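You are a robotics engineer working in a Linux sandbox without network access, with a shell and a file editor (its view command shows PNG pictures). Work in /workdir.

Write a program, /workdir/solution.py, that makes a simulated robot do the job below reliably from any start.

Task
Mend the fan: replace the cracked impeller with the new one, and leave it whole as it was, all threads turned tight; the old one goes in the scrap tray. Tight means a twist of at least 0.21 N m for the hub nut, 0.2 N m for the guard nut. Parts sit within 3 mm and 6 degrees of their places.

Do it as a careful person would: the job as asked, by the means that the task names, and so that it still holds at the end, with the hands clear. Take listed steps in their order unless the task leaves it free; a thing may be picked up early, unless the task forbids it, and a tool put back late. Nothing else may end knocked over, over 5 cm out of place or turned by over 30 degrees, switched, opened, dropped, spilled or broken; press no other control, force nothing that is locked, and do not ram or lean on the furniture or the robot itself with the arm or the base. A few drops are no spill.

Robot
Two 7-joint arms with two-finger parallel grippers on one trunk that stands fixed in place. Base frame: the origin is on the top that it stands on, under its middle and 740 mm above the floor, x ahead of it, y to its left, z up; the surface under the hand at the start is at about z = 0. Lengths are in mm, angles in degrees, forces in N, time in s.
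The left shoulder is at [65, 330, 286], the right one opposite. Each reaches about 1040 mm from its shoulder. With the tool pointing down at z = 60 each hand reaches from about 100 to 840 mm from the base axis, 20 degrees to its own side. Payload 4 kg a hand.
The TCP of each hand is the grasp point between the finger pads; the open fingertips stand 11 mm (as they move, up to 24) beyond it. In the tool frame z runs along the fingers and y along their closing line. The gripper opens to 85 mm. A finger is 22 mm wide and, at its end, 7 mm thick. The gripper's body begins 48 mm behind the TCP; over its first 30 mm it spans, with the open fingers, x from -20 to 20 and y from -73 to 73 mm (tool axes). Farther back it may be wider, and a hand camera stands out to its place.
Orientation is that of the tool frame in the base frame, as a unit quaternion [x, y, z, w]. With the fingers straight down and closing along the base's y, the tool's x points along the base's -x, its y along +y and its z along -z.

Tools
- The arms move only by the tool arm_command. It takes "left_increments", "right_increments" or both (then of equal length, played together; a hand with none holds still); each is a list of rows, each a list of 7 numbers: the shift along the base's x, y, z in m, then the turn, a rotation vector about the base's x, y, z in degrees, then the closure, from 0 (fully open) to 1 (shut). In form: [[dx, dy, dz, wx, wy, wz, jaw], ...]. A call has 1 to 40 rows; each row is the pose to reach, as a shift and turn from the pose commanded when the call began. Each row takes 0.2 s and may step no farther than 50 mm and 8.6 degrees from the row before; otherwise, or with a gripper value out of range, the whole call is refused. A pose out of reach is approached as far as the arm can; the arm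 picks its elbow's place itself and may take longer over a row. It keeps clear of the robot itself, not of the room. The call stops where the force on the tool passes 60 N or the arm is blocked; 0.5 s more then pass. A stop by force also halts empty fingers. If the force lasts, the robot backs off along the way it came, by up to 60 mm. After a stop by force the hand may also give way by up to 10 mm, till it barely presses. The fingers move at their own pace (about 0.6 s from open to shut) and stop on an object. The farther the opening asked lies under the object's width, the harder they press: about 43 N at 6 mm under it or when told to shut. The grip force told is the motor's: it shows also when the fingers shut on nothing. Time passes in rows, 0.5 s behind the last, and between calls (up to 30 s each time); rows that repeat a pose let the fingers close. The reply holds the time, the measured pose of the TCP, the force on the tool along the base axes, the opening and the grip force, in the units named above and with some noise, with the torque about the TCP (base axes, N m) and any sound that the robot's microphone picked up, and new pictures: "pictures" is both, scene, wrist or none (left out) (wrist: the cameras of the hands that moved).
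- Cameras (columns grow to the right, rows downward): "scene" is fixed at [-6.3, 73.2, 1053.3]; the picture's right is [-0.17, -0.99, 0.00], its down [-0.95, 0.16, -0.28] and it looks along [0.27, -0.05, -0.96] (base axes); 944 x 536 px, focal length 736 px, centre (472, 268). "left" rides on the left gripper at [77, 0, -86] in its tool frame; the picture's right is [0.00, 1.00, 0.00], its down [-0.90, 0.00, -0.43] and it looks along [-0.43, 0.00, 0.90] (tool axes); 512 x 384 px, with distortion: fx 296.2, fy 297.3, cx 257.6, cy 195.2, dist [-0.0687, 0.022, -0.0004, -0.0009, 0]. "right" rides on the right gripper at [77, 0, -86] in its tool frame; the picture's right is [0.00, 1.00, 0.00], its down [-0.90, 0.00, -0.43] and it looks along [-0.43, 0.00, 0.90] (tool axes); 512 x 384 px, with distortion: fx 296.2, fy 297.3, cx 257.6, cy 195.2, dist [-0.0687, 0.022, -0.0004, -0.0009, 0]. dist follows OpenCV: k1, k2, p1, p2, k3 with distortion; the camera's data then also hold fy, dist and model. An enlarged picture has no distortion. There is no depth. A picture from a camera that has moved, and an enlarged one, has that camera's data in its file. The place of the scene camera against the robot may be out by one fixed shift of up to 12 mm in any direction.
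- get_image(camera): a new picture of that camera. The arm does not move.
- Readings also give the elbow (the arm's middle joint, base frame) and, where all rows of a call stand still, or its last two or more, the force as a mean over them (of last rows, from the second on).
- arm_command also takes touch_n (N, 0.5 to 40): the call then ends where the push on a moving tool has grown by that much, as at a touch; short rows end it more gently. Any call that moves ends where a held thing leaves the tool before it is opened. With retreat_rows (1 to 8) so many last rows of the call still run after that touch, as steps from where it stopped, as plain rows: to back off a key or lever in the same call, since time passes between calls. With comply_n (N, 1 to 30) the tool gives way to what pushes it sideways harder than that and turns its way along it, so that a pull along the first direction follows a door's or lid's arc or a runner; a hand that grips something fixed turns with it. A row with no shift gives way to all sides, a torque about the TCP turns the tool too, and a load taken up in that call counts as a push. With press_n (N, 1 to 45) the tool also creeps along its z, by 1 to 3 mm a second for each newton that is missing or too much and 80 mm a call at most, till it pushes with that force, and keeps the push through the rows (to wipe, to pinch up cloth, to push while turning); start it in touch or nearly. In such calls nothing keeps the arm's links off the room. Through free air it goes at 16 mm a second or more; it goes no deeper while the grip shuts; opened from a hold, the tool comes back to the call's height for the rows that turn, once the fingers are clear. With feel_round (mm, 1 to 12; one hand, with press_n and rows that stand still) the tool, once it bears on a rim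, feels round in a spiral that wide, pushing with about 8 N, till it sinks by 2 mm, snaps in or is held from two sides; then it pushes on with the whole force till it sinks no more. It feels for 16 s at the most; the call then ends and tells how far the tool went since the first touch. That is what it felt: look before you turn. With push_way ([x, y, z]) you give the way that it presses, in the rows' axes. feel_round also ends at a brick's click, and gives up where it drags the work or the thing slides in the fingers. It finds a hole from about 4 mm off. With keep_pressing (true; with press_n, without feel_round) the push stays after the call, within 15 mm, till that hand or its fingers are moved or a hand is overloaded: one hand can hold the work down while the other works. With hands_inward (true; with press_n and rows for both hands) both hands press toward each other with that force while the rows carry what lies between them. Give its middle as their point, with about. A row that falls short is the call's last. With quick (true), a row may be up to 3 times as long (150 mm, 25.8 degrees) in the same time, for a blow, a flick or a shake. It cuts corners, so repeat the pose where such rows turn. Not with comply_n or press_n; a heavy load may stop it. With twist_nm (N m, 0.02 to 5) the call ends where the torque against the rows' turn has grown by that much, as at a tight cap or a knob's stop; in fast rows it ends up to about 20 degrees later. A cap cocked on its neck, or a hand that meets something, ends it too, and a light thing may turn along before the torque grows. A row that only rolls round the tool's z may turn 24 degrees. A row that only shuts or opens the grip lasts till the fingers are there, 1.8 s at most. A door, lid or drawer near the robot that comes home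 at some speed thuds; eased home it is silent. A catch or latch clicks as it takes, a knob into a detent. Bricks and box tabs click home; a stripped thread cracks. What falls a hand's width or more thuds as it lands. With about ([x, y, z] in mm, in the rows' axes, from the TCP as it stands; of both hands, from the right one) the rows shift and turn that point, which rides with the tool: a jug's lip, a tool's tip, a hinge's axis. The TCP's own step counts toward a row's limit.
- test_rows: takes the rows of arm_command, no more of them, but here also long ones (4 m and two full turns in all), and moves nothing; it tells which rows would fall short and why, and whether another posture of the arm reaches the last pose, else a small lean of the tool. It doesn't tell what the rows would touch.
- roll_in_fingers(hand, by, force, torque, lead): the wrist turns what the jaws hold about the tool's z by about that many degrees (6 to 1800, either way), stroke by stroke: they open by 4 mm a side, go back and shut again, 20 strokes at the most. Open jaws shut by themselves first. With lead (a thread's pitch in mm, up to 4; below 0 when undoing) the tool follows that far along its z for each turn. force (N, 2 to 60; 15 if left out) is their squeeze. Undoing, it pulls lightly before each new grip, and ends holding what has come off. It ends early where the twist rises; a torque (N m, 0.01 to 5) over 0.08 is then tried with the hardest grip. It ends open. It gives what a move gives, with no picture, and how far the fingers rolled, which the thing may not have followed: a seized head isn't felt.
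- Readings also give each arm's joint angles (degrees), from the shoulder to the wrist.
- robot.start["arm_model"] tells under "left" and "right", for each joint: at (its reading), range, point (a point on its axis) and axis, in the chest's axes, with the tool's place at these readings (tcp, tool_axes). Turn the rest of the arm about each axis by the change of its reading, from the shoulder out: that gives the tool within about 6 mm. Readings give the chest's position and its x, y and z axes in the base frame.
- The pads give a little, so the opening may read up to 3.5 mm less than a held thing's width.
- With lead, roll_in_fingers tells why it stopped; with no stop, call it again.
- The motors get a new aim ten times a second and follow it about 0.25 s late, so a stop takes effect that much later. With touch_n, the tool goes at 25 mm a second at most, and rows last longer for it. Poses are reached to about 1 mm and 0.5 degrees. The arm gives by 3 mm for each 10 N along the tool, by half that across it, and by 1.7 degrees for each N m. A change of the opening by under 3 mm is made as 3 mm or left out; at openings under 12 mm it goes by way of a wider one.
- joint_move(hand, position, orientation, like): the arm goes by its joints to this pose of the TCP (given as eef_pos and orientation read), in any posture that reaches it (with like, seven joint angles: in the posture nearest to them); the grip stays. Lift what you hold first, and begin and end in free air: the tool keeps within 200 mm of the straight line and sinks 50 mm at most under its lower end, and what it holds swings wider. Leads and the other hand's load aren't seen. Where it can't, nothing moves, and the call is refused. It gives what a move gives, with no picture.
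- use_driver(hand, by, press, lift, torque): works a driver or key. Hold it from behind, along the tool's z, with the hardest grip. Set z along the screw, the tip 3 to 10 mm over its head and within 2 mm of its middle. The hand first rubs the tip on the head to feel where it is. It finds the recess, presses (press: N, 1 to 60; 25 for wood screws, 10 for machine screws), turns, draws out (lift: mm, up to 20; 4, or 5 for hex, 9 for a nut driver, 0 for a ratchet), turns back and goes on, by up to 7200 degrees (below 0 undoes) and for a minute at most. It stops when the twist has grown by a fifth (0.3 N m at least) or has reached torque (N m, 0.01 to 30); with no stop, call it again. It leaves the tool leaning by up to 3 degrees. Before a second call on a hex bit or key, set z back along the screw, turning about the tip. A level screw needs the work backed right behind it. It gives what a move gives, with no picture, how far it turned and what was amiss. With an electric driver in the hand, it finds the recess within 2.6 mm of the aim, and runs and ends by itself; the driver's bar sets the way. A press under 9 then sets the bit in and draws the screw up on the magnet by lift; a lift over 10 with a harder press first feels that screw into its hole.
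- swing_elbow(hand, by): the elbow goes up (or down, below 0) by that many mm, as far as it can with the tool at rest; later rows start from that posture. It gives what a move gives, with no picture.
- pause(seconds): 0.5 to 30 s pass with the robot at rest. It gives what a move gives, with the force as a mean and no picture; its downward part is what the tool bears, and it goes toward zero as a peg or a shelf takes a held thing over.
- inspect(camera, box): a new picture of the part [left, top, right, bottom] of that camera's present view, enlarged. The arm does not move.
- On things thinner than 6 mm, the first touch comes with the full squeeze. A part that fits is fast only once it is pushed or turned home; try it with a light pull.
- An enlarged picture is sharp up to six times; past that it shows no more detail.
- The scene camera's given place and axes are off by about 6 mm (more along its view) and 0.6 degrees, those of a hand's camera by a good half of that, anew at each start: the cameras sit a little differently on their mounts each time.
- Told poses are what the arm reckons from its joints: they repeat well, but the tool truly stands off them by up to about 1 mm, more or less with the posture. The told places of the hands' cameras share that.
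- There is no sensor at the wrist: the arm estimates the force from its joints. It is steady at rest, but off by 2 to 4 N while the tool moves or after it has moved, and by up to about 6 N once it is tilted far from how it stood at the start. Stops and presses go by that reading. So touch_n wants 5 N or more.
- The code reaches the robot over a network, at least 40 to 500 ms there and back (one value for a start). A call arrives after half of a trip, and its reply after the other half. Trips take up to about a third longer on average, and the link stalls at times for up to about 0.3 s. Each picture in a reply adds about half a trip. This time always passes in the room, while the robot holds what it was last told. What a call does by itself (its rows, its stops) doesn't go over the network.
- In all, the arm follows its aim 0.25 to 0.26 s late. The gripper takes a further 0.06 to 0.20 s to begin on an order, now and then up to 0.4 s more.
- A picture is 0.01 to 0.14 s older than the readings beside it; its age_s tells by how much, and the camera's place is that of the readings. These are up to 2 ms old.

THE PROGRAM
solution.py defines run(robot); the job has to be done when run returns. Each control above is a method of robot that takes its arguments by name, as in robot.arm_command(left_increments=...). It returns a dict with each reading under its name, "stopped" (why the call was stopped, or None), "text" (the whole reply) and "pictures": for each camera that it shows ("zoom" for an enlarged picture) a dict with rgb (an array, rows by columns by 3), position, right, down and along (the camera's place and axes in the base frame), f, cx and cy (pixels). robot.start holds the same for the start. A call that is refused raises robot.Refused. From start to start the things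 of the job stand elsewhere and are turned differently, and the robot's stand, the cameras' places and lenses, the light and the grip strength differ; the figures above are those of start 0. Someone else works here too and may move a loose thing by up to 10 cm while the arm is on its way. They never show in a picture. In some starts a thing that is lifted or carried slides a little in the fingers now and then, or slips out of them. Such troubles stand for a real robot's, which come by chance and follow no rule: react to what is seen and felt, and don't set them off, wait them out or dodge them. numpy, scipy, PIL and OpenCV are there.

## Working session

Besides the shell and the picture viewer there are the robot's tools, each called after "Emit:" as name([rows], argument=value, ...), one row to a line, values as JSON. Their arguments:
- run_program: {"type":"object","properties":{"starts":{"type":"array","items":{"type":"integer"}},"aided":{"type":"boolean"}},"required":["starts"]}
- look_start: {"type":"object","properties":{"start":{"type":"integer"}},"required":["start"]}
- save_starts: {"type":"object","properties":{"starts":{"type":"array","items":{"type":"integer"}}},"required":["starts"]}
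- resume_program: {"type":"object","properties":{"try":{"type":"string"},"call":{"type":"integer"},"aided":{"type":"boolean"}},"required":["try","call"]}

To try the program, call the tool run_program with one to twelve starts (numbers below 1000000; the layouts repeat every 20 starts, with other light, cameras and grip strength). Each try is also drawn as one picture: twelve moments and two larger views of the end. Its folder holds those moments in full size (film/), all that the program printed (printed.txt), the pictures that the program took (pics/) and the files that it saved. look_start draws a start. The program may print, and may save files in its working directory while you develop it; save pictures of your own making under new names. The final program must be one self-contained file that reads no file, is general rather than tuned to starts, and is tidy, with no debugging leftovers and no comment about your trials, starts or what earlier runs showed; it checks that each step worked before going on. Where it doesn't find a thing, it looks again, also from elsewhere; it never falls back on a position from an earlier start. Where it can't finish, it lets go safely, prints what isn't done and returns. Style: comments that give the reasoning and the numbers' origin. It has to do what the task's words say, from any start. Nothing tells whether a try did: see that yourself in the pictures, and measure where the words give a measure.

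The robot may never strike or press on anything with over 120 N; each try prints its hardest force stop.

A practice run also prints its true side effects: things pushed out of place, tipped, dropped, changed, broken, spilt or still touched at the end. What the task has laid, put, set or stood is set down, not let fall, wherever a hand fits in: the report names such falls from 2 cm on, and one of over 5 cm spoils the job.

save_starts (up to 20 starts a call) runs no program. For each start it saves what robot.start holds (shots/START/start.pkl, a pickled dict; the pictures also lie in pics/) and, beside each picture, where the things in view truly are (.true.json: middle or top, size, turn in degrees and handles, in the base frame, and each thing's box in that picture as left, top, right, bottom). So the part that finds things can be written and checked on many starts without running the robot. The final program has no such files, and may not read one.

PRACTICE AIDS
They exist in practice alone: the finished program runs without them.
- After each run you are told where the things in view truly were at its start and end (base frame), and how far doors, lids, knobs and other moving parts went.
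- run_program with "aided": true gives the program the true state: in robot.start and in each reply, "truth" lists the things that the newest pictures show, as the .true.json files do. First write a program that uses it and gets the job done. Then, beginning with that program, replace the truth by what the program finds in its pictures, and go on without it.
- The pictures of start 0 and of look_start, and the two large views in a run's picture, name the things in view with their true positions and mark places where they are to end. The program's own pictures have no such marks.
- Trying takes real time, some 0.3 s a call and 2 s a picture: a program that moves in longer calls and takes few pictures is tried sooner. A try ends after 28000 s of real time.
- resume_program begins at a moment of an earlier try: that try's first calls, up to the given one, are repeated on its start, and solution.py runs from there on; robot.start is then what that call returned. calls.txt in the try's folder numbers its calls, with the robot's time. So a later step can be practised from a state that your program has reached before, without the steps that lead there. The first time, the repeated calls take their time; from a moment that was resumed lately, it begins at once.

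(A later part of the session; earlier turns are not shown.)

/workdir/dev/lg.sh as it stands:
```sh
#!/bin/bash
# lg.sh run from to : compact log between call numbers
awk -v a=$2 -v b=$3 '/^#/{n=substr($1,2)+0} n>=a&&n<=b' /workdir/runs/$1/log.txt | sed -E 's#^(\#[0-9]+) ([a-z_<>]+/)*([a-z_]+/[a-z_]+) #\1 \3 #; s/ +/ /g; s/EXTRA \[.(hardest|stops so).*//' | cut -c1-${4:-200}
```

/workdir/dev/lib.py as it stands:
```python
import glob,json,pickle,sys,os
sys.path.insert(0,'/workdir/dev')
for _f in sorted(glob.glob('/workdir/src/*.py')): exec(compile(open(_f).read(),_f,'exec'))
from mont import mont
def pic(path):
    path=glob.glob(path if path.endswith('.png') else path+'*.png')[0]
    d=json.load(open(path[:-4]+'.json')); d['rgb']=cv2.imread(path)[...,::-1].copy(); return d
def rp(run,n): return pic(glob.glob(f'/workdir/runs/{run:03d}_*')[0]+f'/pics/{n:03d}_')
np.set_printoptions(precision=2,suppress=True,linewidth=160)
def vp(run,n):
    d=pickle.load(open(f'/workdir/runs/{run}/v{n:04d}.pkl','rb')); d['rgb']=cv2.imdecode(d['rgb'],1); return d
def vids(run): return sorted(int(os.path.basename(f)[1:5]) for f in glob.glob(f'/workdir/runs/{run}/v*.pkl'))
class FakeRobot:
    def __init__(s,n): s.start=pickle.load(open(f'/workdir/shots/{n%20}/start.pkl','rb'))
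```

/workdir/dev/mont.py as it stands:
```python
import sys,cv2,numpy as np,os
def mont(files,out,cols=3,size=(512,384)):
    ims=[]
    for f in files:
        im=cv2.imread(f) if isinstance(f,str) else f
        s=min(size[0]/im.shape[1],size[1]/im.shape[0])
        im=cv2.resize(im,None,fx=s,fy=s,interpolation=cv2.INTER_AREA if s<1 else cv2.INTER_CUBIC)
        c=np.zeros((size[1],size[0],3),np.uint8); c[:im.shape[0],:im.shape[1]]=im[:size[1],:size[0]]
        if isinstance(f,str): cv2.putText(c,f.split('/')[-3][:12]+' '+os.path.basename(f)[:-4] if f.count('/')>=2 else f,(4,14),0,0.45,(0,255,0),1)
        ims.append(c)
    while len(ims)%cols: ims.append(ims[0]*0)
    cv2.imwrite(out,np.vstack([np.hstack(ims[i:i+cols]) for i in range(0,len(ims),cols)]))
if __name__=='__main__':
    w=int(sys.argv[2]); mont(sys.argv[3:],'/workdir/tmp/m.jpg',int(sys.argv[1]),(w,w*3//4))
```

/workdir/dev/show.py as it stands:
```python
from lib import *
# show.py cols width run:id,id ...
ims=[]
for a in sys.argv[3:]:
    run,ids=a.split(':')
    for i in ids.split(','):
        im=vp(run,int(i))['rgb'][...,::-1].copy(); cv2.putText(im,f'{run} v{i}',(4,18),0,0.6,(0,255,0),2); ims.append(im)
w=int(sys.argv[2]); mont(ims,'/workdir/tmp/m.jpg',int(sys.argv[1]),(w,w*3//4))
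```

```bash
cd /workdir; dev/lg.sh 013_start0 770 840 150; dev/lg.sh 013_start0 368 400 150 | grep -v inspect
```

```text
#770 regrip/set_opening t1102.8 p[324.7 179.1 139.0] e[-0.0 -0.16 92.43] F[-0.3 1.1 1.6] Tz -0.13 w36.0 g0.1 q[76 45 26 73 -20 65 -135] 
#771 regrip/roll t1108.0 p[326.0 179.1 138.7] e[-0.11 0.03 32.88] F[-0.8 -1.1 0.5] Tz -0.14 w36.0 g0.1 q[40 53 -47 71 38 71 125] 
#772 settle/move t1108.8 p[323.9 179.2 138.3] e[-0.22 0.06 32.16] F[-0.5 -0.9 0.8] Tz -0.17 w36.0 g0.1 q[40 52 -47 71 38 71 124] 
#773 settle/move t1109.7 p[324.6 180.3 139.3] e[0.08 -0.14 32.63] F[0.0 0.3 0.7] Tz -0.29 w36.0 g0.1 q[40 52 -47 71 38 71 124] 
#774 settle/move t1110.5 p[324.8 180.0 138.8] e[0.08 -0.14 32.63] F[-0.3 -0.1 0.7] Tz -0.27 w36.0 g0.1 q[40 52 -47 71 38 71 124] 
#775 shut_on/set_opening t1111.6 p[324.8 179.9 138.1] e[0.08 -0.14 32.63] F[-0.1 0.1 1.3] Tz -0.3 w25.3 g42.7 q[40 52 -47 71 38 71 124] 
>> stroke [, -1, 2.50]
#776 stroke/roll t1116.8 p[324.8 180.3 137.2] e[0.24 -0.25 92.43] F[0.8 2.0 -3.0] Tz -0.1 w25.3 g43.2 q[79 46 33 73 -26 67 -131] 
 == stroke [, -1, 2.50] -> 0.14
#777 regrip/set_opening t1117.8 p[324.3 179.9 140.3] e[0.24 -0.25 92.43] F[-1.2 -0.1 -0.6] Tz -0.13 w36.0 g0.0 q[79 46 33 73 -26 67 -131] 
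#778 regrip/roll t1123.2 p[323.6 180.3 138.1] e[0.22 -0.06 32.63] F[0.2 1.2 1.7] Tz -0.23 w36.0 g0.1 q[42 50 -41 71 33 69 128] 
#779 settle/move t1123.9 p[325.2 179.7 136.6] e[0.25 0.05 32.52] F[-0.7 1.5 2.5] Tz -0.2 w36.0 g0.0 q[42 51 -41 71 33 69 128] 
#780 settle/move t1124.7 p[324.8 180.0 138.1] e[-0.5 -0.09 32.52] F[-0.7 2.3 2.1] Tz -0.23 w36.0 g0.1 q[43 51 -40 70 33 70 127] 
#781 settle/move t1125.5 p[325.0 179.2 137.7] e[0.22 -0.07 32.99] F[-0.4 2.0 2.7] Tz -0.08 w36.0 g0.0 q[42 50 -41 71 33 69 128] 
#782 shut_on/set_opening t1126.7 p[324.8 179.7 137.9] e[0.22 -0.07 32.99] F[-0.7 3.5 3.0] Tz -0.17 w25.3 g42.6 q[42 50 -41 71 33 69 128] 
>> stroke [, -1, 2.50]
#783 stroke/roll t1131.8 p[324.8 180.0 136.8] e[0.16 -0.0 92.92] F[-0.2 0.7 -3.5] Tz -0.19 w25.3 g43.1 q[79 47 34 73 -26 67 -131] 
 == stroke [, -1, 2.50] -> -0.06
#784 regrip/set_opening t1133.2 p[324.8 180.1 137.1] e[0.24 -0.09 92.92] F[-1.5 0.0 0.4] Tz -0.15 w36.0 g0.0 q[79 47 34 73 -26 67 -131] 
#785 regrip/roll t1138.5 p[324.8 180.2 136.3] e[-0.05 0.25 32.88] F[-0.5 0.5 1.8] Tz -0.12 w36.0 g0.0 q[42 51 -42 71 33 69 128] 
#786 settle/move t1139.2 p[325.0 179.7 137.1] e[0.22 -0.06 32.27] F[-0.4 0.4 2.5] Tz -0.2 w36.0 g0.0 q[42 51 -42 71 33 69 127] 
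#787 settle/move t1140.0 p[324.2 180.3 135.8] e[0.25 0.05 32.88] F[-1.4 0.4 0.6] Tz -0.13 w36.0 g0.1 q[42 51 -42 71 33 69 127] 
#788 settle/move t1140.8 p[325.2 179.9 136.8] e[-0.28 -0.16 32.41] F[1.6 0.8 -0.4] Tz -0.13 w36.0 g0.1 q[42 51 -41 71 33 69 127] 
#789 shut_on/set_opening t1141.9 p[324.9 180.2 137.0] e[-0.14 -0.08 32.41] F[0.9 2.5 0.2] Tz -0.12 w25.3 g42.1 q[42 51 -41 71 33 69 127] 
>> stroke [, -1, 2.50]
#790 stroke/roll t1147.1 p[324.5 180.1 136.0] e[-0.49 0.01 92.27] F[-0.1 0.4 -3.1] Tz -0.32 w25.3 g42.4 q[80 46 34 73 -26 66 -132] 
 == stroke [, -1, 2.50] -> 0.04
#791 regrip/set_opening t1148.1 p[324.7 180.5 138.8] e[-0.49 -0.15 92.27] F[-1.8 -0.2 -0.3] Tz -0.3 w36.0 g0.1 q[80 46 34 73 -25 66 -132] 
#792 regrip/roll t1153.3 p[325.6 179.9 136.1] e[-0.25 -0.05 32.77] F[0.1 0.7 1.3] Tz -0.14 w36.0 g0.0 q[42 51 -41 71 33 69 128] 
#793 settle/move t1154.1 p[323.3 180.5 135.7] e[-0.22 0.06 32.52] F[0.0 0.3 1.2] Tz -0.27 w36.0 g0.0 q[43 51 -41 71 33 69 127] 
#794 settle/move t1154.8 p[324.4 180.1 135.7] e[0.05 -0.25 32.52] F[-0.5 0.1 0.8] Tz -0.25 w36.0 g0.1 q[42 50 -41 71 33 68 127] 
#795 shut_on/set_opening t1156.0 p[324.6 179.8 135.7] e[0.05 -0.25 32.52] F[-0.4 0.3 0.8] Tz -0.27 w25.3 g43.1 q[42 50 -41 71 33 68 127] 
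>> stroke [, -1, 2.50]
#796 stroke/roll t1161.2 p[324.7 179.8 134.6] e[0.4 -0.41 92.27] F[1.9 2.6 0.8] Tz -0.15 w25.3 g43.0 q[79 46 33 73 -26 66 -131] 
 == stroke [, -1, 2.50] -> -0.06
#797 regrip/set_opening t1162.2 p[324.3 179.3 137.3] e[0.23 -0.41 92.43] F[-0.3 -0.6 0.4] Tz -0.11 w36.0 g0.0 q[79 46 33 73 -26 66 -131] 
#798 regrip/roll t1167.4 p[324.6 178.7 134.2] e[0.08 -0.14 32.52] F[0.1 1.5 2.3] Tz -0.04 w36.0 g0.0 q[42 51 -41 72 33 68 127] 
#799 settle/move t1168.2 p[323.8 180.6 134.8] e[0.08 -0.14 32.27] F[0.9 0.3 1.0] Tz -0.2 w36.0 g0.1 q[42 51 -41 71 33 68 127] 
#800 settle/move t1168.9 p[325.1 180.2 134.6] e[0.08 -0.14 32.77] F[0.6 0.1 1.2] Tz -0.36 w36.0 g0.1 q[42 51 -41 71 33 69 127] 
#801 settle/move t1169.7 p[324.8 179.7 134.7] e[-0.19 0.17 32.77] F[0.3 0.4 1.1] Tz -0.27 w36.0 g0.1 q[42 51 -41 71 33 69 127] 
#802 shut_on/set_opening t1170.9 p[324.6 180.1 134.7] e[-0.19 0.17 32.77] F[0.0 2.2 0.6] Tz -0.31 w25.3 g42.5 q[42 51 -41 71 33 69 127] 
>> stroke [, -1, 2.50]
#803 stroke/roll t1176.1 p[324.7 180.0 133.4] e[-0.24 0.25 92.75] F[0.5 3.1 -1.5] Tz -0.3 w25.3 g43.0 q[79 47 34 73 -26 67 -131] 
 == stroke [, -1, 2.50] -> -0.26
#804 regrip/set_opening t1177.3 p[324.8 180.3 136.3] e[-0.15 0.33 92.59] F[0.8 0.7 1.3] Tz -0.27 w36.0 g0.1 q[79 47 34 73 -26 67 -131] 
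#805 regrip/roll t1182.5 p[324.8 179.9 133.4] e[-0.23 0.43 32.99] F[-0.5 0.4 1.1] Tz -0.26 w36.0 g0.1 q[42 51 -41 71 33 69 128] 
#806 settle/move t1183.3 p[324.6 179.8 133.3] e[0.11 -0.03 32.27] F[-0.6 0.6 1.1] Tz -0.17 w36.0 g0.0 q[42 51 -41 71 33 68 127] 
#807 shut_on/set_opening t1184.5 p[324.6 179.8 133.4] e[0.11 -0.03 32.27] F[-0.5 0.5 1.2] Tz -0.16 w25.3 g42.8 q[42 51 -41 71 33 68 127] 
>> stroke [, -1, 2.50]
#808 stroke/roll t1189.7 p[324.8 179.9 132.3] e[0.4 -0.09 92.27] F[1.0 3.4 -1.8] Tz -0.32 w25.3 g42.3 q[79 47 33 73 -26 67 -131] 
 == stroke [, -1, 2.50] -> -0.06
#809 regrip/set_opening t1190.8 p[324.9 180.1 135.7] e[0.4 -0.09 92.27] F[-0.1 1.4 1.4] Tz -0.17 w36.0 g0.0 q[79 47 33 73 -26 67 -131] 
#810 regrip/roll t1196.0 p[324.9 180.0 132.3] e[0.19 -0.17 32.16] F[1.5 0.0 -0.8] Tz -0.36 w36.0 g0.0 q[42 51 -41 72 33 68 127] 
#811 settle/move t1196.8 p[323.8 179.5 132.3] e[-0.08 0.14 32.74] F[1.7 1.1 -1.7] Tz -0.24 w36.0 g0.0 q[42 51 -41 71 33 69 127] 
#812 settle/move t1197.5 p[325.4 180.5 132.6] e[0.03 0.11 32.63] F[0.8 0.9 -1.8] Tz -0.23 w36.0 g0.0 q[42 51 -41 71 33 69 127] 
#813 settle/move t1198.3 p[324.5 179.6 132.5] e[0.03 0.11 32.63] F[1.0 2.1 -0.3] Tz -0.29 w36.0 g0.0 q[42 51 -41 71 33 68 127] 
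#814 shut_on/set_opening t1199.3 p[324.4 179.7 132.6] e[0.0 0.0 32.63] F[0.7 2.7 -0.1] Tz -0.24 w25.3 g42.8 q[42 51 -41 71 33 68 127] 
>> stroke [, -1, 2.50]
#815 stroke/roll t1204.7 p[324.9 180.2 133.2] e[-0.09 -0.4 93.0] F[0.6 4.2 0.7] Tz 0.11 w25.3 g43.1 q[79 46 33 74 -26 66 -131] 
 == stroke [, -1, 2.50] -> 1.64
>> is_tight []
#816 regrip/set_opening t1205.6 p[324.6 179.1 134.2] e[-0.09 -0.4 92.43] F[-0.6 1.1 1.7] Tz -0.23 w36.0 g0.2 q[79 46 33 74 -26 66 -131] 
#817 regrip/roll t1208.7 p[324.1 180.0 132.5] e[0.27 -0.22 -102.5] F[0.4 2.3 0.1] Tz -0.23 w36.0 g0.2 q[54 45 -16 72 13 63 5] 
#818 settle/move t1209.5 p[325.3 179.9 131.3] e[-0.14 -0.18 -102.66] F[0.6 1.0 -0.3] Tz -0.27 w36.0 g0.1 q[54 46 -16 71 12 64 6] 
#819 settle/move t1210.2 p[324.3 180.1 132.6] e[-0.2 0.31 -102.18] F[0.2 1.0 -0.4] Tz -0.28 w36.0 g0.0 q[53 45 -16 72 12 63 6] 
#820 settle/move t1211.0 p[324.5 179.2 131.1] e[0.27 -0.21 -102.66] F[-0.8 0.4 0.2] Tz -0.15 w36.0 g0.1 q[54 45 -16 72 13 63 5] 
#821 shut_on/set_opening t1212.2 p[324.4 179.2 131.0] e[0.27 -0.21 -102.66] F[-1.3 0.9 0.5] Tz -0.19 w25.9 g42.9 q[54 45 -16 72 13 63 5] 
#822 is_tight/roll t1213.5 p[324.1 179.3 130.8] e[-0.03 -0.36 -132.2] F[-3.3 1.0 0.0] Tz -0.06 w25.9 g42.7 q[57 45 -8 72 6 63 -19] 
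#823 is_tight/set_opening t1214.7 p[324.6 179.2 131.2] e[0.47 -0.08 -132.72] F[-1.0 0.6 0.3] Tz -0.15 w35.5 g0.1 q[58 45 -8 72 7 63 -20] 
#824 regrip/roll t1215.9 p[324.8 179.1 131.6] e[0.2 -0.3 -102.34] F[-1.9 0.4 0.5] Tz -0.23 w35.5 g0.1 q[54 45 -16 72 13 63 6] 
#825 settle/move t1216.7 p[324.3 180.6 131.3] e[0.14 0.18 -102.34] F[-0.7 1.0 1.5] Tz -0.29 w35.5 g0.1 q[54 45 -16 72 13 63 6] 
#826 settle/move t1217.5 p[324.9 179.7 132.4] e[-0.27 0.21 -102.75] F[-0.1 0.6 0.5] Tz -0.24 w35.5 g0.1 q[53 45 -16 72 12 63 6] 
#827 settle/move t1218.2 p[324.7 179.8 131.9] e[-0.22 -0.27 -102.18] F[-0.4 0.3 1.1] Tz -0.12 w35.5 g0.0 q[54 46 -16 71 12 64 6] 
#828 shut_on/set_opening t1219.2 p[324.6 180.0 131.9] e[0.36 -0.29 -102.18] F[-0.7 0.8 1.0] Tz -0.1 w25.9 g43.2 q[54 46 -16 72 13 63 6] 
#829 is_tight/roll t1220.4 p[324.6 179.7 131.7] e[-0.08 -0.47 -131.69] F[0.5 0.8 0.8] Tz 0.1 w25.9 g42.9 q[57 45 -9 72 7 63 -18] 
#830 is_tight/set_opening t1221.3 p[324.6 179.8 131.7] e[-0.03 -0.36 -132.2] F[0.2 0.9 0.6] Tz -0.16 w35.5 g0.1 q[57 45 -9 72 6 63 -19] 
#831 regrip/roll t1222.5 p[324.4 179.9 131.5] e[0.11 -0.23 -102.34] F[-1.7 0.6 -0.7] Tz -0.16 w35.5 g0.0 q[54 46 -16 71 13 64 6] 
#832 settle/move t1223.3 p[325.1 179.6 131.5] e[-0.02 0.16 -102.5] F[-2.0 0.6 -0.5] Tz -0.22 w35.5 g0.1 q[54 45 -16 72 12 63 6] 
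#833 settle/move t1224.1 p[323.9 179.8 132.7] e[-0.02 0.16 -102.5] F[-1.3 0.4 -1.4] Tz -0.34 w35.5 g0.0 q[54 45 -16 72 12 63 6] 
#834 settle/move t1224.8 p[325.1 179.7 131.5] e[0.04 -0.32 -102.5] F[-1.0 0.8 -0.9] Tz -0.19 w35.5 g0.1 q[54 46 -16 71 13 64 6] 
#835 shut_on/set_opening t1226.0 p[324.7 179.8 131.6] e[0.04 -0.32 -102.5] F[-2.2 1.2 -0.8] Tz -0.21 w25.9 g42.7 q[54 46 -16 71 12 64 6] 
#836 is_tight/roll t1227.2 p[324.6 179.7 131.4] e[-0.19 -0.42 -131.69] F[0.1 -0.3 0.5] Tz 0.17 w25.9 g42.0 q[57 45 -9 72 6 63 -18] 
#837 is_tight/set_opening t1228.2 p[324.6 179.7 131.5] e[-0.19 -0.42 -132.2] F[0.4 -0.2 0.7] Tz -0.24 w35.5 g0.0 q[57 45 -9 72 6 63 -19] 
#838 regrip/roll t1229.3 p[324.7 179.6 131.8] e[0.03 -0.32 -102.18] F[-1.0 0.6 0.1] Tz -0.03 w35.5 g0.0 q[54 46 -16 71 13 64 6] 
#839 settle/move t1230.1 p[325.1 179.9 131.9] e[-0.11 0.23 -102.34] F[-1.3 0.3 0.4] Tz -0.15 w35.5 g0.0 q[53 45 -16 72 12 63 6] 
#840 settle/move t1230.9 p[323.9 180.6 131.9] e[-0.13 -0.34 -102.43] F[-1.1 -0.6 0.3] Tz -0.37 w35.5 g0.0 q[54 46 -16 71 12 64 6] 
#368 travel/glide t588.6 p[264.5 -52.7 167.5] e[-0.18 -0.29 -117.33] F[1.3 2.0 -0.1] Tz -0.29 w27.2 g43.0 q[43 16 -12 116 4 47 4] 
#369 travel/glide t590.6 p[244.7 -99.9 166.8] e[-0.16 -0.45 -168.98] F[-0.3 2.2 0.5] Tz -0.28 w27.2 g42.6 q[48 10 -2 125 0 44 -39] 
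#370 travel/move t592.3 p[244.3 -99.6 66.5] e[-0.16 -0.45 -168.75] F[-0.3 0.4 -0.6] Tz -0.12 w27.2 g43.3 q[49 25 -2 132 1 22 -41] 
#371 lower/move t593.8 p[244.9 -99.4 46.3] e[-0.04 -0.46 -168.75] F[-0.6 1.5 1.0] Tz -0.16 w0.0 g33.1 q[49 28 -1 133 1 18 -41] STOP stopped in row 6 (
 !! bring_down Mishap 
 !! lay_aside Mishap 
 !! take_off Mishap 
>> let_be []
>> let_go [, State.ASTRAY]
#372 let_go/set_opening t595.0 p[244.9 -99.4 46.4] e[-0.16 -0.45 -168.75] F[-0.7 1.4 1.0] Tz -0.16 w41.6 g0.0 q[49 28 -1 133 1 18 -41] 
#373 let_go/move t596.2 p[244.8 -99.6 101.6] e[0.13 0.1 -168.75] F[-1.3 1.0 -0.8] Tz -0.37 w41.6 g0.0 q[49 19 -1 130 1 30 -41] 
>> search [, hub nut<ASTRAY [244.8 -99.7 19.6]>]
>> likely_places [, hub nut<ASTRAY [244.8 -99.7 19.6]>, [244.8 -99.73 0. ]]
>> look_down [, [244.8 -99.73 0. ]]
#374 look_down/move t599.4 p[244.8 -99.9 410.7] e[0.11 -0.01 -168.75] F[-0.5 -0.8 0.9] Tz -0.28 w41.6 g0.0 q[47 -2 -3 89 0 92 -39] 
#375 look_down/set_opening t600.5 p[244.5 -99.9 410.2] e[0.1 -0.13 -168.75] F[-1.0 -0.4 0.9] Tz -0.29 w85.1 g0.1 q[47 -2 -3 90 0 92 -39] 
#376 look_down/swing t602.8 p[225.1 -124.0 408.8] e[-0.67 23.17 -131.93] F[-0.5 1.7 -0.8] Tz -0.3 w85.1 g0.0 q[65 -24 6 109 6 71 -12] STOP stopped (ri
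#377 look_down/glide t603.7 p[226.2 -124.2 405.3] e[-0.1 23.13 -130.92] F[-0.8 1.5 0.2] Tz -0.23 w85.1 g0.0 q[66 -24 6 110 7 71 -11] STOP stopped in r
#378 get_image {'camera': 'right'}
 TRUE hub nut (239.0, -102.0, 8.0) 177.0 0
 == look_down [, [244.8 -99.73 0. ]] -> v378
 == likely_places [, hub nut<ASTRAY [244.8 -99.7 19.6]>, [244.8 -99.73 0. ]] -> [v378, [[ 237.21 -103.68 12. ], [300.29 164.88 108. ], [189.36 228.48 
>> locate [, hub nut<ASTRAY [244.8 -99.7 19.6]>, v378, [ 237.21 -103.68 12. ]]
>> look_down [, [ 237.21 -103.68 12. ]]
#388 look_down/swing t632.9 p[216.0 -130.2 409.9] e[-0.15 25.26 -128.01] F[0.2 2.7 -1.4] Tz -0.33 w85.1 g0.1 q[37 -27 -5 111 -7 70 10] EXTRA ['the rig
>> look_down [, [323.52 6.55 12. ]]
#390 look_down/swing t634.8 p[302.2 -19.2 410.1] e[0.04 25.42 -128.07] F[-0.8 2.1 -1.2] Tz -0.3 w85.1 g0.0 q[40 -7 -9 99 -2 62 2] 
>> look_down [, [126.98 -17.38 12. ]]
#392 look_down/swing t636.4 p[119.4 -50.3 409.8] e[0.05 25.47 -102.3] F[0.0 3.0 -0.7] Tz -0.2 w85.1 g0.0 q[55 -23 -11 109 -9 68 12] 
>> look_down [, [ 150.91 -213.91 12. ]]
#394 look_down/swing t638.1 p[215.4 -129.9 410.1] e[-0.03 25.49 -127.93] F[-1.4 2.2 0.9] Tz -0.42 w85.1 g0.0 q[37 -27 -6 111 -7 70 10] 
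>> look_down [, [ 347.45 -189.99 12. ]]
#396 look_down/swing t640.0 p[317.3 -204.6 409.7] e[-0.06 25.61 -154.19] F[-0.6 2.8 0.3] Tz -0.22 w85.1 g0.0 q[44 -23 9 110 8 67 -10] 
 == fit_pose [v378, [v389, v391, v393, v395, v397], K15, [ 237.21 -103.68 12. ]] -> [0.90, [ 239.81 -103.86 -1.64], [-0.1 0.14 0.98]]
 == locate [, hub nut<ASTRAY [244.8 -99.7 19.6]>, v378, [ 237.21 -103.68 12. ]] -> [0.90, [ 239.81 -103.86 -1.64], [-0.1 0.14 0.98]]
>> take_off [, collar<FITTED [324.6 79.9 62. ]>]
>> grip [, collar<FITTED [324.6 79.9 62. ]>]
 == choose_grip [collar<FITTED [324.6 79.9 62. ]>, , , None] -> [[324.61 79.87 87.26], -122.84, 0.00, 27.50, 0.00]
>> travel [, [324.61 79.87 142.26], -122.84, 0.00]
 == route [, [ 316.87 -204.21 410. ], [324.61 79.87 142.26], 158.25] -> [320.74 -62.17]
#398 travel/glide t643.9 p[324.5 80.2 166.8] e[-0.1 0.05 -123.03] F[-0.4 0.8 2.2] Tz -0.18 w85.1 g0.0 q[59 31 3 90 -2 58 2] 
#399 travel/move t644.7 p[324.9 79.7 141.6] e[-0.05 -0.1 -123.03] F[-0.3 1.0 2.1] Tz -0.07 w85.1 g0.1 q[59 33 3 92 -2 54 2] 
#400 grip/set_opening t645.9 p[324.9 79.2 142.6] e[-0.05 -0.1 -123.03] F[-0.8 1.0 1.3] Tz -0.07 w41.6 g0.0 q[59 33 3 92 -2 54 2] 
```

```bash
cd /workdir; grep "TRUE guard nut" runs/013_start0/log.txt | head -12; grep -B3 -A2 REFUSED runs/013_start0/log.txt | cut -c1-200;  grep -E "^>> (put_on|slip_on|check_hold)|== (find_round|check_hold|slip_on)|TRUE clamp" runs/013_start3/log.txt | awk '/put_on \[, collar/{p=1} /put_on \[, hub/{p=0} p' | cut -c1-200
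```

```text
   TRUE guard nut (325.0, 180.0, 113.0) -90.0 0
   TRUE guard nut (325.0, -20.0, 113.0) -90.0 0
   TRUE guard nut (325.0, -140.0, 8.0) -159.0 0
   TRUE guard nut (365.0, -220.0, 8.0) -153.0 0
   TRUE guard nut (325.0, 181.0, 142.0) -70.0 0
   TRUE guard nut (325.0, 180.0, 113.0) -103.0 0
   TRUE guard nut (325.0, -19.0, 144.0) -145.0 0
   TRUE guard nut (325.0, 180.0, 113.0) -102.0 0
   TRUE guard nut (325.0, -20.0, 113.0) -168.0 0
   TRUE guard nut (325.0, -20.0, 113.0) -167.0 0
#26 get_image {'camera': 'right'}
  == look_down [, [ 354.61 -220.13    0.  ], -90] -> v26
>> look_down [, [354.61 169.87   0.  ], -90]
REFUSED joint_move it found no way there; nothing moved
#27 survey/look_down/glide t46.1 p[295.9 48.1 408.9] e[0.11 25.38 105.27] F[-1.8 1.0 1.7] Tz -0.12 w85.1 g0.1 q[83 35 36 47 0 117 -123]  
#28 get_image {'camera': 'right'}
>> put_on [, collar<LAID [ 305.3 -500.5    0. ]>]
  == find_round [v451, K10, [ 305.26 -500.49   10.  ], 15] -> [Fit([ 304.73 -501.53   10.  ] t0.00 s0.982 sh0.58)]
>> slip_on [, -130.55]
>> check_hold []
   TRUE clamp collar (326.0, -18.0, 108.0) -88.0 0
  == find_round [v460, K10, [324.38 -19.9  109.82], 10] -> []
  == check_hold [] -> False
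  == slip_on [, -130.55] -> False
>> put_on [, collar<LAID [ 344.9 -240.5    0. ]>]
   TRUE clamp collar (346.0, -239.0, 5.0) -80.0 0
  == find_round [v472, K10, [ 344.94 -240.49   10.  ], 15] -> [Fit([ 345.71 -239.46   10.  ] t0.00 s0.990 sh0.55)]
>> slip_on [, -130.55]
>> check_hold []
   TRUE clamp collar (324.0, -19.0, 105.0) -79.0 0
  == find_round [v481, K10, [323.93 -20.15 109.3 ], 10] -> []
  == check_hold [] -> False
  == slip_on [, -130.55] -> False
>> put_on [, collar<LAID [ 343.9 -241.1    0. ]>]
   TRUE clamp collar (345.0, -240.0, 5.0) -71.0 0
  == find_round [v493, K10, [ 343.94 -241.11   10.  ], 15] -> [Fit([ 344.61 -240.93   10.  ] t0.00 s0.984 sh0.57)]
>> slip_on [, -130.55]
>> check_hold []
   TRUE clamp collar (325.0, -20.0, 106.0) -69.0 0
  == find_round [v501, K10, [324.49 -20.66 110.3 ], 10] -> []
  == check_hold [] -> False
  == slip_on [, -130.55] -> False
>> put_on [, collar<LAID [ 345.8 -240.8    0. ]>]
   TRUE clamp collar (346.0, -241.0, 5.0) -61.0 0
  == find_round [v512, K10, [ 345.84 -240.76   10.  ], 15] -> [Fit([ 345.56 -241.41   10.  ] t0.00 s0.990 sh0.56)]
>> slip_on [, -130.55]
>> check_hold []
   TRUE clamp collar (325.0, -20.0, 104.0) -59.0 0
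  == find_round [v521, K10, [324.19 -20.5  109.7 ], 10] -> []
  == check_hold [] -> False
  == slip_on [, -130.55] -> False
>> put_on [, collar<LAID [ 346.1 -240.8    0. ]>]
   TRUE clamp collar (347.0, -240.0, 5.0) -51.0 0
  == find_round [v533, K10, [ 346.1  -240.81   10.  ], 15] -> [Fit([ 346.51 -240.51   10.  ] t0.00 s0.988 sh0.55)]
>> slip_on [, -130.55]
>> check_hold []
   TRUE clamp collar (325.0, -21.0, 106.0) -49.0 0
  == find_round [v542, K10, [324.7  -20.96 110.1 ], 10] -> []
  == check_hold [] -> False
  == slip_on [, -130.55] -> False
>> put_on [, collar<LAID [ 344.6 -240.8    0. ]>]
   TRUE clamp collar (345.0, -241.0, 5.0) -41.0 0
  == find_round [v553, K10, [ 344.58 -240.76   10.  ], 15] -> [Fit([ 344.55 -241.31   10.  ] t0.00 s0.989 sh0.56)]
>> slip_on [, -130.55]
>> check_hold []
   TRUE clamp collar (324.0, -21.0, 105.0) -38.0 0
  == find_round [v562, K10, [324.08 -21.44 109.1 ], 10] -> []
  == check_hold [] -> False
  == slip_on [, -130.55] -> False
>> put_on [, collar<LAID [ 344.6 -240.4    0. ]>]
   TRUE clamp collar (345.0, -240.0, 5.0) -31.0 0
  == find_round [v573, K10, [ 344.56 -240.41   10.  ], 15] -> [Fit([ 344.5  -240.71   10.  ] t-0.00 s0.990 sh0.53)]
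>> slip_on [, -130.55]
>> check_hold []
   TRUE clamp collar (325.0, -19.0, 105.0) -29.0 0
  == find_round [v582, K10, [324.51 -19.68 110.4 ], 10] -> [Fit([325.15 -19.59 110.4 ] t-0.00 s0.977 sh0.52)]
  == check_hold [] -> True
  == slip_on [, -130.55] -> True
   TRUE clamp collar (325.0, -20.0, 67.0) -28.0 0
  == find_round [v591, K10, [324.77 -20.63  72.  ], 8] -> [Fit([324.39 -20.67  72.  ] t-0.00 s0.981 sh0.69)]
```

```bash
cd /workdir/dev; python3 show.py 3 520 013_start3:451,460,472,481,582,591; cd ..; for s in 0 2 3 9 11 15 17 18; do echo == $s; grep -E "== find_round" runs/013_start$s/log.txt | sed -E 's/.*\[v([0-9]+), K([0-9]+),.*-> \[(Fit\(.* s([0-9.]+) sh([0-9.]+)\))?.*/K\2:\4\/\5/' | sort | tr '\n' ' '; echo; done
```

```text
== 0
K10:0.981/0.53 K10:0.983/0.77 K10:0.984/0.94 K10:0.989/0.62 K15:0.983/0.94 K15:0.985/0.85 K15:0.986/0.93 K15:0.989/0.88 K16:0.955/0.89 K16:0.956/0.87 K16:0.956/0.90 K16:0.957/0.89 K16:0.957/0.89 K16:0.961/0.85 K16:0.970/0.90 K16:0.972/0.88 K16:1.001/0.88 K16:1.001/0.95 K16:1.002/0.91 K16:1.003/0.85 K16:1.003/0.92 K16:1.003/0.94 K16:1.006/0.90 K16:1.029/0.95 K28:0.991/0.70 K28:0.993/0.61 K28:0.994/0.85 K28:0.995/0.92 K28:0.996/0.84 
== 2
K10:/ K10:0.981/0.60 K10:0.982/0.65 K10:0.984/0.94 K10:0.985/0.92 K10:0.986/1.00 K10:1.008/0.70 K10:1.011/0.71 K15:0.980/0.88 K15:0.986/0.82 K15:0.986/0.97 K15:0.991/0.88 K16:0.984/0.90 K16:0.985/0.89 K16:0.986/0.87 K16:0.987/0.87 K16:0.987/0.92 K16:0.988/0.86 K16:0.989/0.85 K16:0.997/0.88 K16:0.999/0.93 K16:1.002/0.88 K16:1.002/0.91 K16:1.002/0.93 K16:1.005/0.93 K16:1.006/0.87 K16:1.006/0.95 K16:1.047/0.96 K28:0.990/0.62 K28:0.990/0.94 K28:0.991/0.63 K28:0.994/0.90 K28:0.998/0.88 
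== 3
K10:/ K10:/ K10:/ K10:/ K10:/ K10:/ K10:0.977/0.52 K10:0.981/0.69 K10:0.982/0.58 K10:0.984/0.57 K10:0.985/0.62 K10:0.988/0.55 K10:0.989/0.56 K10:0.990/0.53 K10:0.990/0.55 K10:0.990/0.56 K15:0.983/0.94 K15:0.987/0.82 K15:0.988/0.94 K15:0.989/0.83 K16:0.973/0.90 K16:0.973/0.91 K16:0.974/0.89 K16:0.975/0.87 K16:0.975/0.89 K16:0.976/0.85 K16:0.981/0.92 K16:0.984/0.92 K16:0.999/0.97 K16:1.002/0.91 K16:1.003/0.90 K16:1.003/0.92 K16:1.003/0.94 K16:1.004/0.92 K16:1.004/0.92 K16:1.005/0.86 K16:1.011/0.97 K28:0.989/0.59 K28:0.991/0.52 K28:0.992/0.65 K28:0.994/0.51 K28:0.997/0.69 
== 9
K10:0.976/0.59 K10:0.978/0.67 K10:0.981/0.68 K10:0.981/0.73 K15:0.981/0.91 K15:0.986/0.75 K15:0.988/0.72 K15:0.991/0.86 K16:0.995/0.97 K16:0.998/0.84 K16:1.000/0.78 K16:1.000/0.87 K16:1.001/0.97 K16:1.002/0.94 K16:1.003/0.92 K16:1.005/0.88 K16:1.017/0.96 K16:1.022/0.96 K16:1.023/0.83 K16:1.023/0.86 K16:1.025/0.83 K16:1.025/0.90 K16:1.026/0.94 K16:1.028/0.88 K28:0.987/0.58 K28:0.988/0.58 K28:0.990/0.77 K28:0.993/0.63 K28:0.995/0.66 K28:0.995/0.67 
== 11
K10:0.985/1.00 K10:0.987/0.69 K10:0.989/0.60 K10:0.995/0.73 K15:0.983/0.96 K15:0.987/0.85 K15:0.992/0.90 K15:0.992/0.92 K15:0.997/0.94 K16:0.995/0.90 K16:0.996/0.87 K16:0.996/0.89 K16:0.997/0.88 K16:0.997/0.92 K16:0.999/0.83 K16:1.001/0.83 K16:1.001/0.93 K16:1.003/0.81 K16:1.003/0.92 K16:1.004/0.90 K16:1.006/0.89 K16:1.006/0.94 K16:1.006/0.97 K16:1.007/0.85 K16:1.012/0.97 K28:/ K28:0.992/0.69 K28:0.993/0.69 K28:0.993/0.97 K28:0.998/0.89 K28:0.998/0.93 
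== 15
K10:0.983/0.60 K10:0.983/0.90 K10:0.986/0.61 K10:0.987/0.59 K15:0.982/0.82 K15:0.985/0.99 K15:0.987/0.87 K15:0.993/0.85 K16:0.987/0.89 K16:0.987/0.90 K16:0.988/0.88 K16:0.988/0.91 K16:0.989/0.84 K16:0.989/0.89 K16:0.991/0.91 K16:0.997/0.92 K16:1.001/0.99 K16:1.003/0.92 K16:1.005/0.87 K16:1.005/0.92 K16:1.005/0.93 K16:1.006/0.95 K16:1.007/0.89 K16:1.007/0.97 K28:0.982/0.74 K28:0.991/0.52 K28:0.991/0.65 K28:0.995/0.77 K28:0.998/0.77 
== 17
K10:0.939/0.67 K10:0.984/0.62 K10:0.986/0.72 K10:0.990/0.60 K10:1.001/0.61 K15:0.988/0.90 K15:0.991/0.97 K15:0.992/0.89 K15:0.993/0.92 K16:0.969/0.92 K16:0.969/0.94 K16:0.970/0.90 K16:0.971/0.88 K16:0.971/0.91 K16:0.972/0.88 K16:0.973/0.94 K16:0.982/0.90 K16:1.004/0.91 K16:1.005/0.83 K16:1.005/0.90 K16:1.006/0.98 K16:1.007/0.92 K16:1.007/0.93 K16:1.007/0.96 K16:1.008/0.89 K28:0.992/0.56 K28:0.992/0.62 K28:0.994/0.97 K28:0.996/0.95 K28:0.998/0.85 
== 18
K10:0.983/0.67 K10:0.983/0.89 K10:0.985/0.75 K10:0.987/0.69 K15:0.985/0.87 K15:0.989/0.92 K15:0.991/0.92 K15:0.995/0.92 K15:1.037/0.94 K16:0.993/0.90 K16:0.994/0.88 K16:0.994/0.91 K16:0.995/0.87 K16:0.995/0.90 K16:0.995/0.90 K16:0.996/0.95 K16:0.997/0.93 K16:1.003/0.90 K16:1.003/0.97 K16:1.003/0.97 K16:1.004/0.91 K16:1.004/0.93 K16:1.005/0.91 K16:1.007/0.86 K16:1.007/0.95 K28:/ K28:0.991/0.72 K28:0.992/0.60 K28:0.994/0.74 K28:0.997/0.63 K28:0.997/0.88 
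```

View /workdir/tmp/m.jpg

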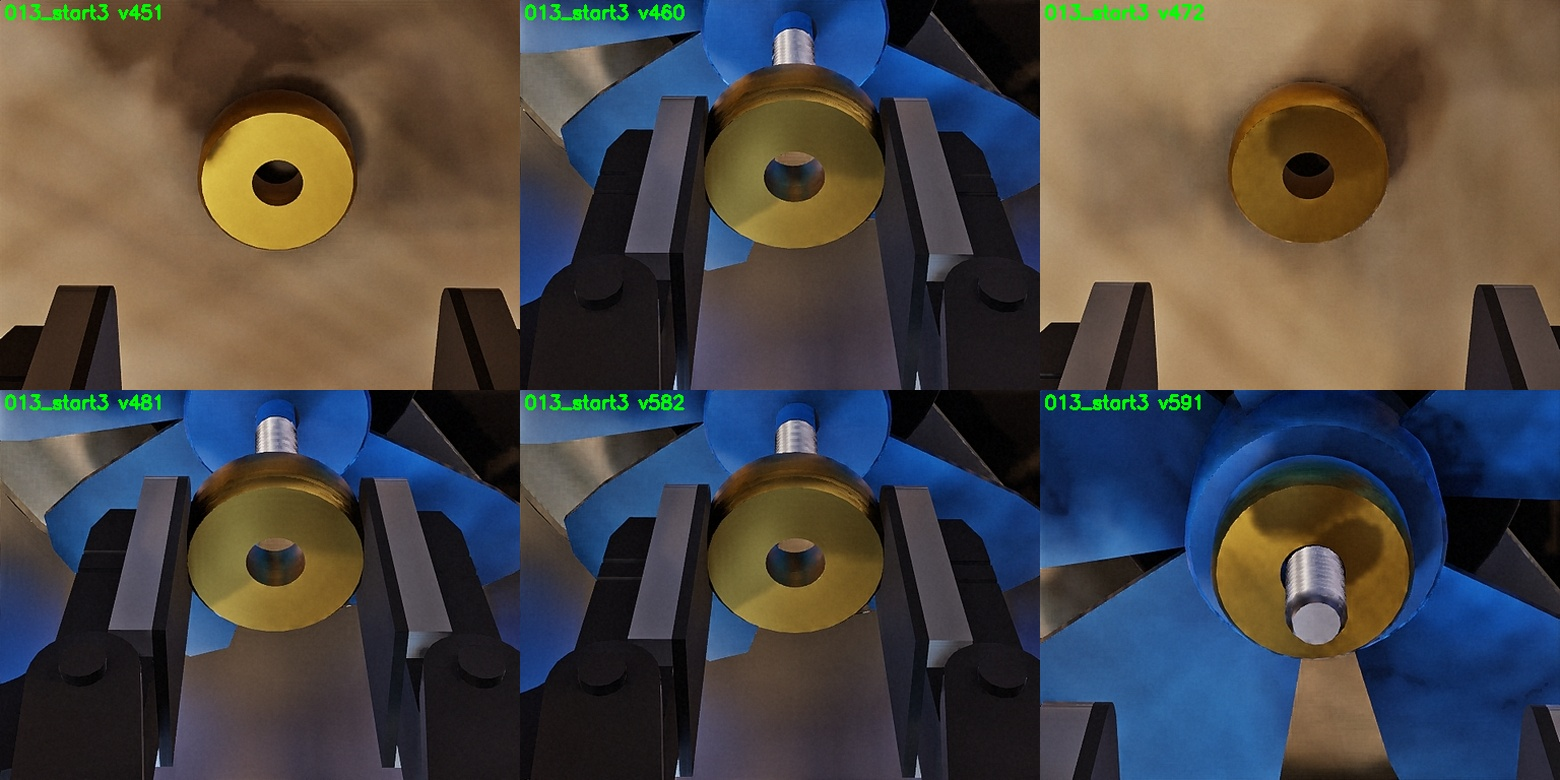

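```bash
cd /workdir/dev; cat mounts.py lib.py; grep -E "== (sight|find_round)" ../runs/013_start17/log.txt | tail -42 | cut -c1-170
```

```text
from lib import *
import re
M={}
for f in sorted(glob.glob('/workdir/runs/01[12]_start*/log.txt')):
    run=f.split('/')[-2]; L=open(f).read().split('\n')
    ids=iter([int(x.split()[0][1:]) for x in L if re.match(r'#\d+ inspect',x)])
    l=[x for x in L if x.startswith('>> measure_studs')][0]
    m=re.search(r'Fit\(\[(.*?)\] t(\S+)',l); g=Fit(np.array(m[1].split(),float),float(m[2]),1,1)
    class H:
        twist=0
        def look_closely(s,*a): return View(vp(run,next(ids)))
        def __getattr__(s,n): return lambda *a,**k:0
    j=Job.__new__(Job); j.hand=H(); s=j.measure_studs(g); M[run]=j.hand.mount; print(run,j.hand.mount,s)
pickle.dump(M,open('/workdir/tmp/mounts.pkl','wb'))
import glob,json,pickle,sys,os
sys.path.insert(0,'/workdir/dev')
for _f in sorted(glob.glob('/workdir/src/*.py')): exec(compile(open(_f).read(),_f,'exec'))
from mont import mont
def pic(path):
    path=glob.glob(path if path.endswith('.png') else path+'*.png')[0]
    d=json.load(open(path[:-4]+'.json')); d['rgb']=cv2.imread(path)[...,::-1].copy(); return d
def rp(run,n): return pic(glob.glob(f'/workdir/runs/{run:03d}_*')[0]+f'/pics/{n:03d}_')
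np.set_printoptions(precision=2,suppress=True,linewidth=160)
def vp(run,n):
    d=pickle.load(open(f'/workdir/runs/{run}/v{n:04d}.pkl','rb')); d['rgb']=cv2.imdecode(d['rgb'],1); return d
def vids(run): return sorted(int(os.path.basename(f)[1:5]) for f in glob.glob(f'/workdir/runs/{run}/v*.pkl'))
class FakeRobot:
    def __init__(s,n): s.start=pickle.load(open(f'/workdir/shots/{n%20}/start.pkl','rb'))
  == sight [, hub nut<FITTED [325.3 -69.9  72. ]>, 15, v185] -> True
  == find_round [v379, K10, [325.55 -69.9   72.  ], 15] -> [Fit([325.26 -69.8   72.  ] t0.00 s0.990 sh0.60)]
  == sight [, collar<FITTED [325.3 -69.8  62. ]>, 15, v379] -> True
  == find_round [v403, K28, [325.55 -69.9   62.  ], 15] -> [Fit([325.23 -69.88  62.  ] t-0.00 s0.992 sh0.56)]
  == sight [, cracked impeller<FITTED [325.2 -69.9  34. ]>, 15, v403] -> True
  == find_round [v419, K28, [346.38 178.27  32.  ], 15] -> [Fit([346.46 178.64  32.  ] t0.00 s0.998 sh0.85)]
  == sight [, cracked impeller<SCRAPPED [346.5 178.6   4. ]>, 15] -> True
  == find_round [v429, K28, [ 247.55 -339.9    28.  ], 15] -> [Fit([ 249.78 -336.02   28.  ] t0.00 s0.996 sh0.95)]
  == sight [, new impeller<LAID [ 249.8 -336.     0. ]>, 15, v429] -> True
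  == find_round [v439, K28, [325.94 -70.35 128.9 ], 10] -> [Fit([325.97 -70.27 128.9 ] t0.00 s0.994 sh0.97)]
  == sight [, new impeller<LAID [326.  -70.3 100.9]>, 10] -> True
  == find_round [v449, K28, [325.55 -69.9   62.  ], 8] -> [Fit([325.75 -69.55  62.  ] t-0.00 s0.992 sh0.62)]
  == sight [, new impeller<FITTED [325.7 -69.5  34. ]>, 8] -> True
  == find_round [v454, K10, [ 325.83 -470.14   10.  ], 15] -> [Fit([ 325.69 -470.22   10.  ] t-0.00 s0.984 sh0.62)]
  == sight [, collar<LAID [ 325.7 -470.2    0. ]>, 15, v454] -> True
  == find_round [v462, K10, [325.22 -69.03 109.9 ], 10] -> [Fit([327.71 -66.67 109.9 ] t-0.00 s0.939 sh0.67)]
  == sight [, collar<LAID [324.4 -70.1  93.1]>, 10] -> True
  == find_round [v471, K10, [325.2  -70.27 100.28], 10] -> [Fit([325.56 -69.79 100.28] t0.00 s1.001 sh0.61)]
  == sight [, collar<LAID [325.6 -69.8  90.3]>, 10] -> True
  == find_round [v496, K10, [325.55 -69.9   72.  ], 8] -> [Fit([325.26 -69.36  72.  ] t-0.00 s0.986 sh0.72)]
  == sight [, collar<FITTED [325.3 -69.4  62. ]>, 8] -> True
  == find_round [v501, K15, [ 385.48 -370.03   15.  ], 15] -> [Fit([ 385.1  -369.85   15.  ] t-0.00 s0.993 sh0.92)]
  == sight [, hub nut<LAID [ 385.1 -369.8    0. ]>, 15, v501] -> True
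  == find_round [v510, K15, [325.02 -69.24 114.7 ], 10] -> [Fit([324.83 -69.24 114.7 ] t0.00 s0.991 sh0.97)]
  == sight [, hub nut<LAID [324.8 -69.2  99.7]>, 10] -> True
  == find_round [v728, K15, [325.55 -69.9   87.  ], 8] -> [Fit([325.27 -70.13  87.  ] t0.00 s0.992 sh0.89)]
  == sight [, hub nut<FITTED [325.3 -70.1  72. ]>, 8] -> True
  == sight [, guard<LAID [ 485.  -469.1    0. ]>, 15, v733] -> True
  == sight [, guard<LAID [324.4 -71.1 132.2]>, 10] -> True
  == sight [, guard<FITTED [326.  -70.1 100. ]>, 8] -> True
  == find_round [v758, K16, [185.71 150.4   16.  ], 15] -> [Fit([186.44 150.22  16.  ] t-0.00 s1.007 sh0.92)]
  == sight [, guard nut<LAID [186.4 150.2   0. ]>, 15, v758] -> True
  == find_round [v767, K16, [326.14  29.86 149.7 ], 10] -> [Fit([325.76  29.87 149.7 ] t-0.00 s1.007 sh0.96)]
  == sight [, guard nut<LAID [325.8  29.9 133.7]>, 10] -> True
  == find_round [v849, K16, [325.58  30.17 121.  ], 8] -> [Fit([325.61  30.1  121.  ] t-0.00 s1.005 sh0.90)]
  == sight [, guard nut<FITTED [325.6  30.1 105. ]>, 8] -> True
  == find_round [v853, K16, [ 386.01 -289.96   16.  ], 15] -> [Fit([ 385.64 -290.41   16.  ] t-0.00 s1.007 sh0.93)]
  == sight [, guard nut<LAID [ 385.6 -290.4    0. ]>, 15, v853] -> True
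  == find_round [v862, K16, [ 324.67 -169.9   149.3 ], 10] -> [Fit([ 324.47 -169.77  149.3 ] t0.00 s1.006 sh0.98)]
  == sight [, guard nut<LAID [ 324.5 -169.8  133.3]>, 10] -> True
  == find_round [v1078, K16, [ 325.51 -169.97  121.  ], 8] -> [Fit([ 325.27 -170.03  121.  ] t0.00 s1.005 sh0.83)]
  == sight [, guard nut<FITTED [ 325.3 -170.   105. ]>, 8] -> True
```

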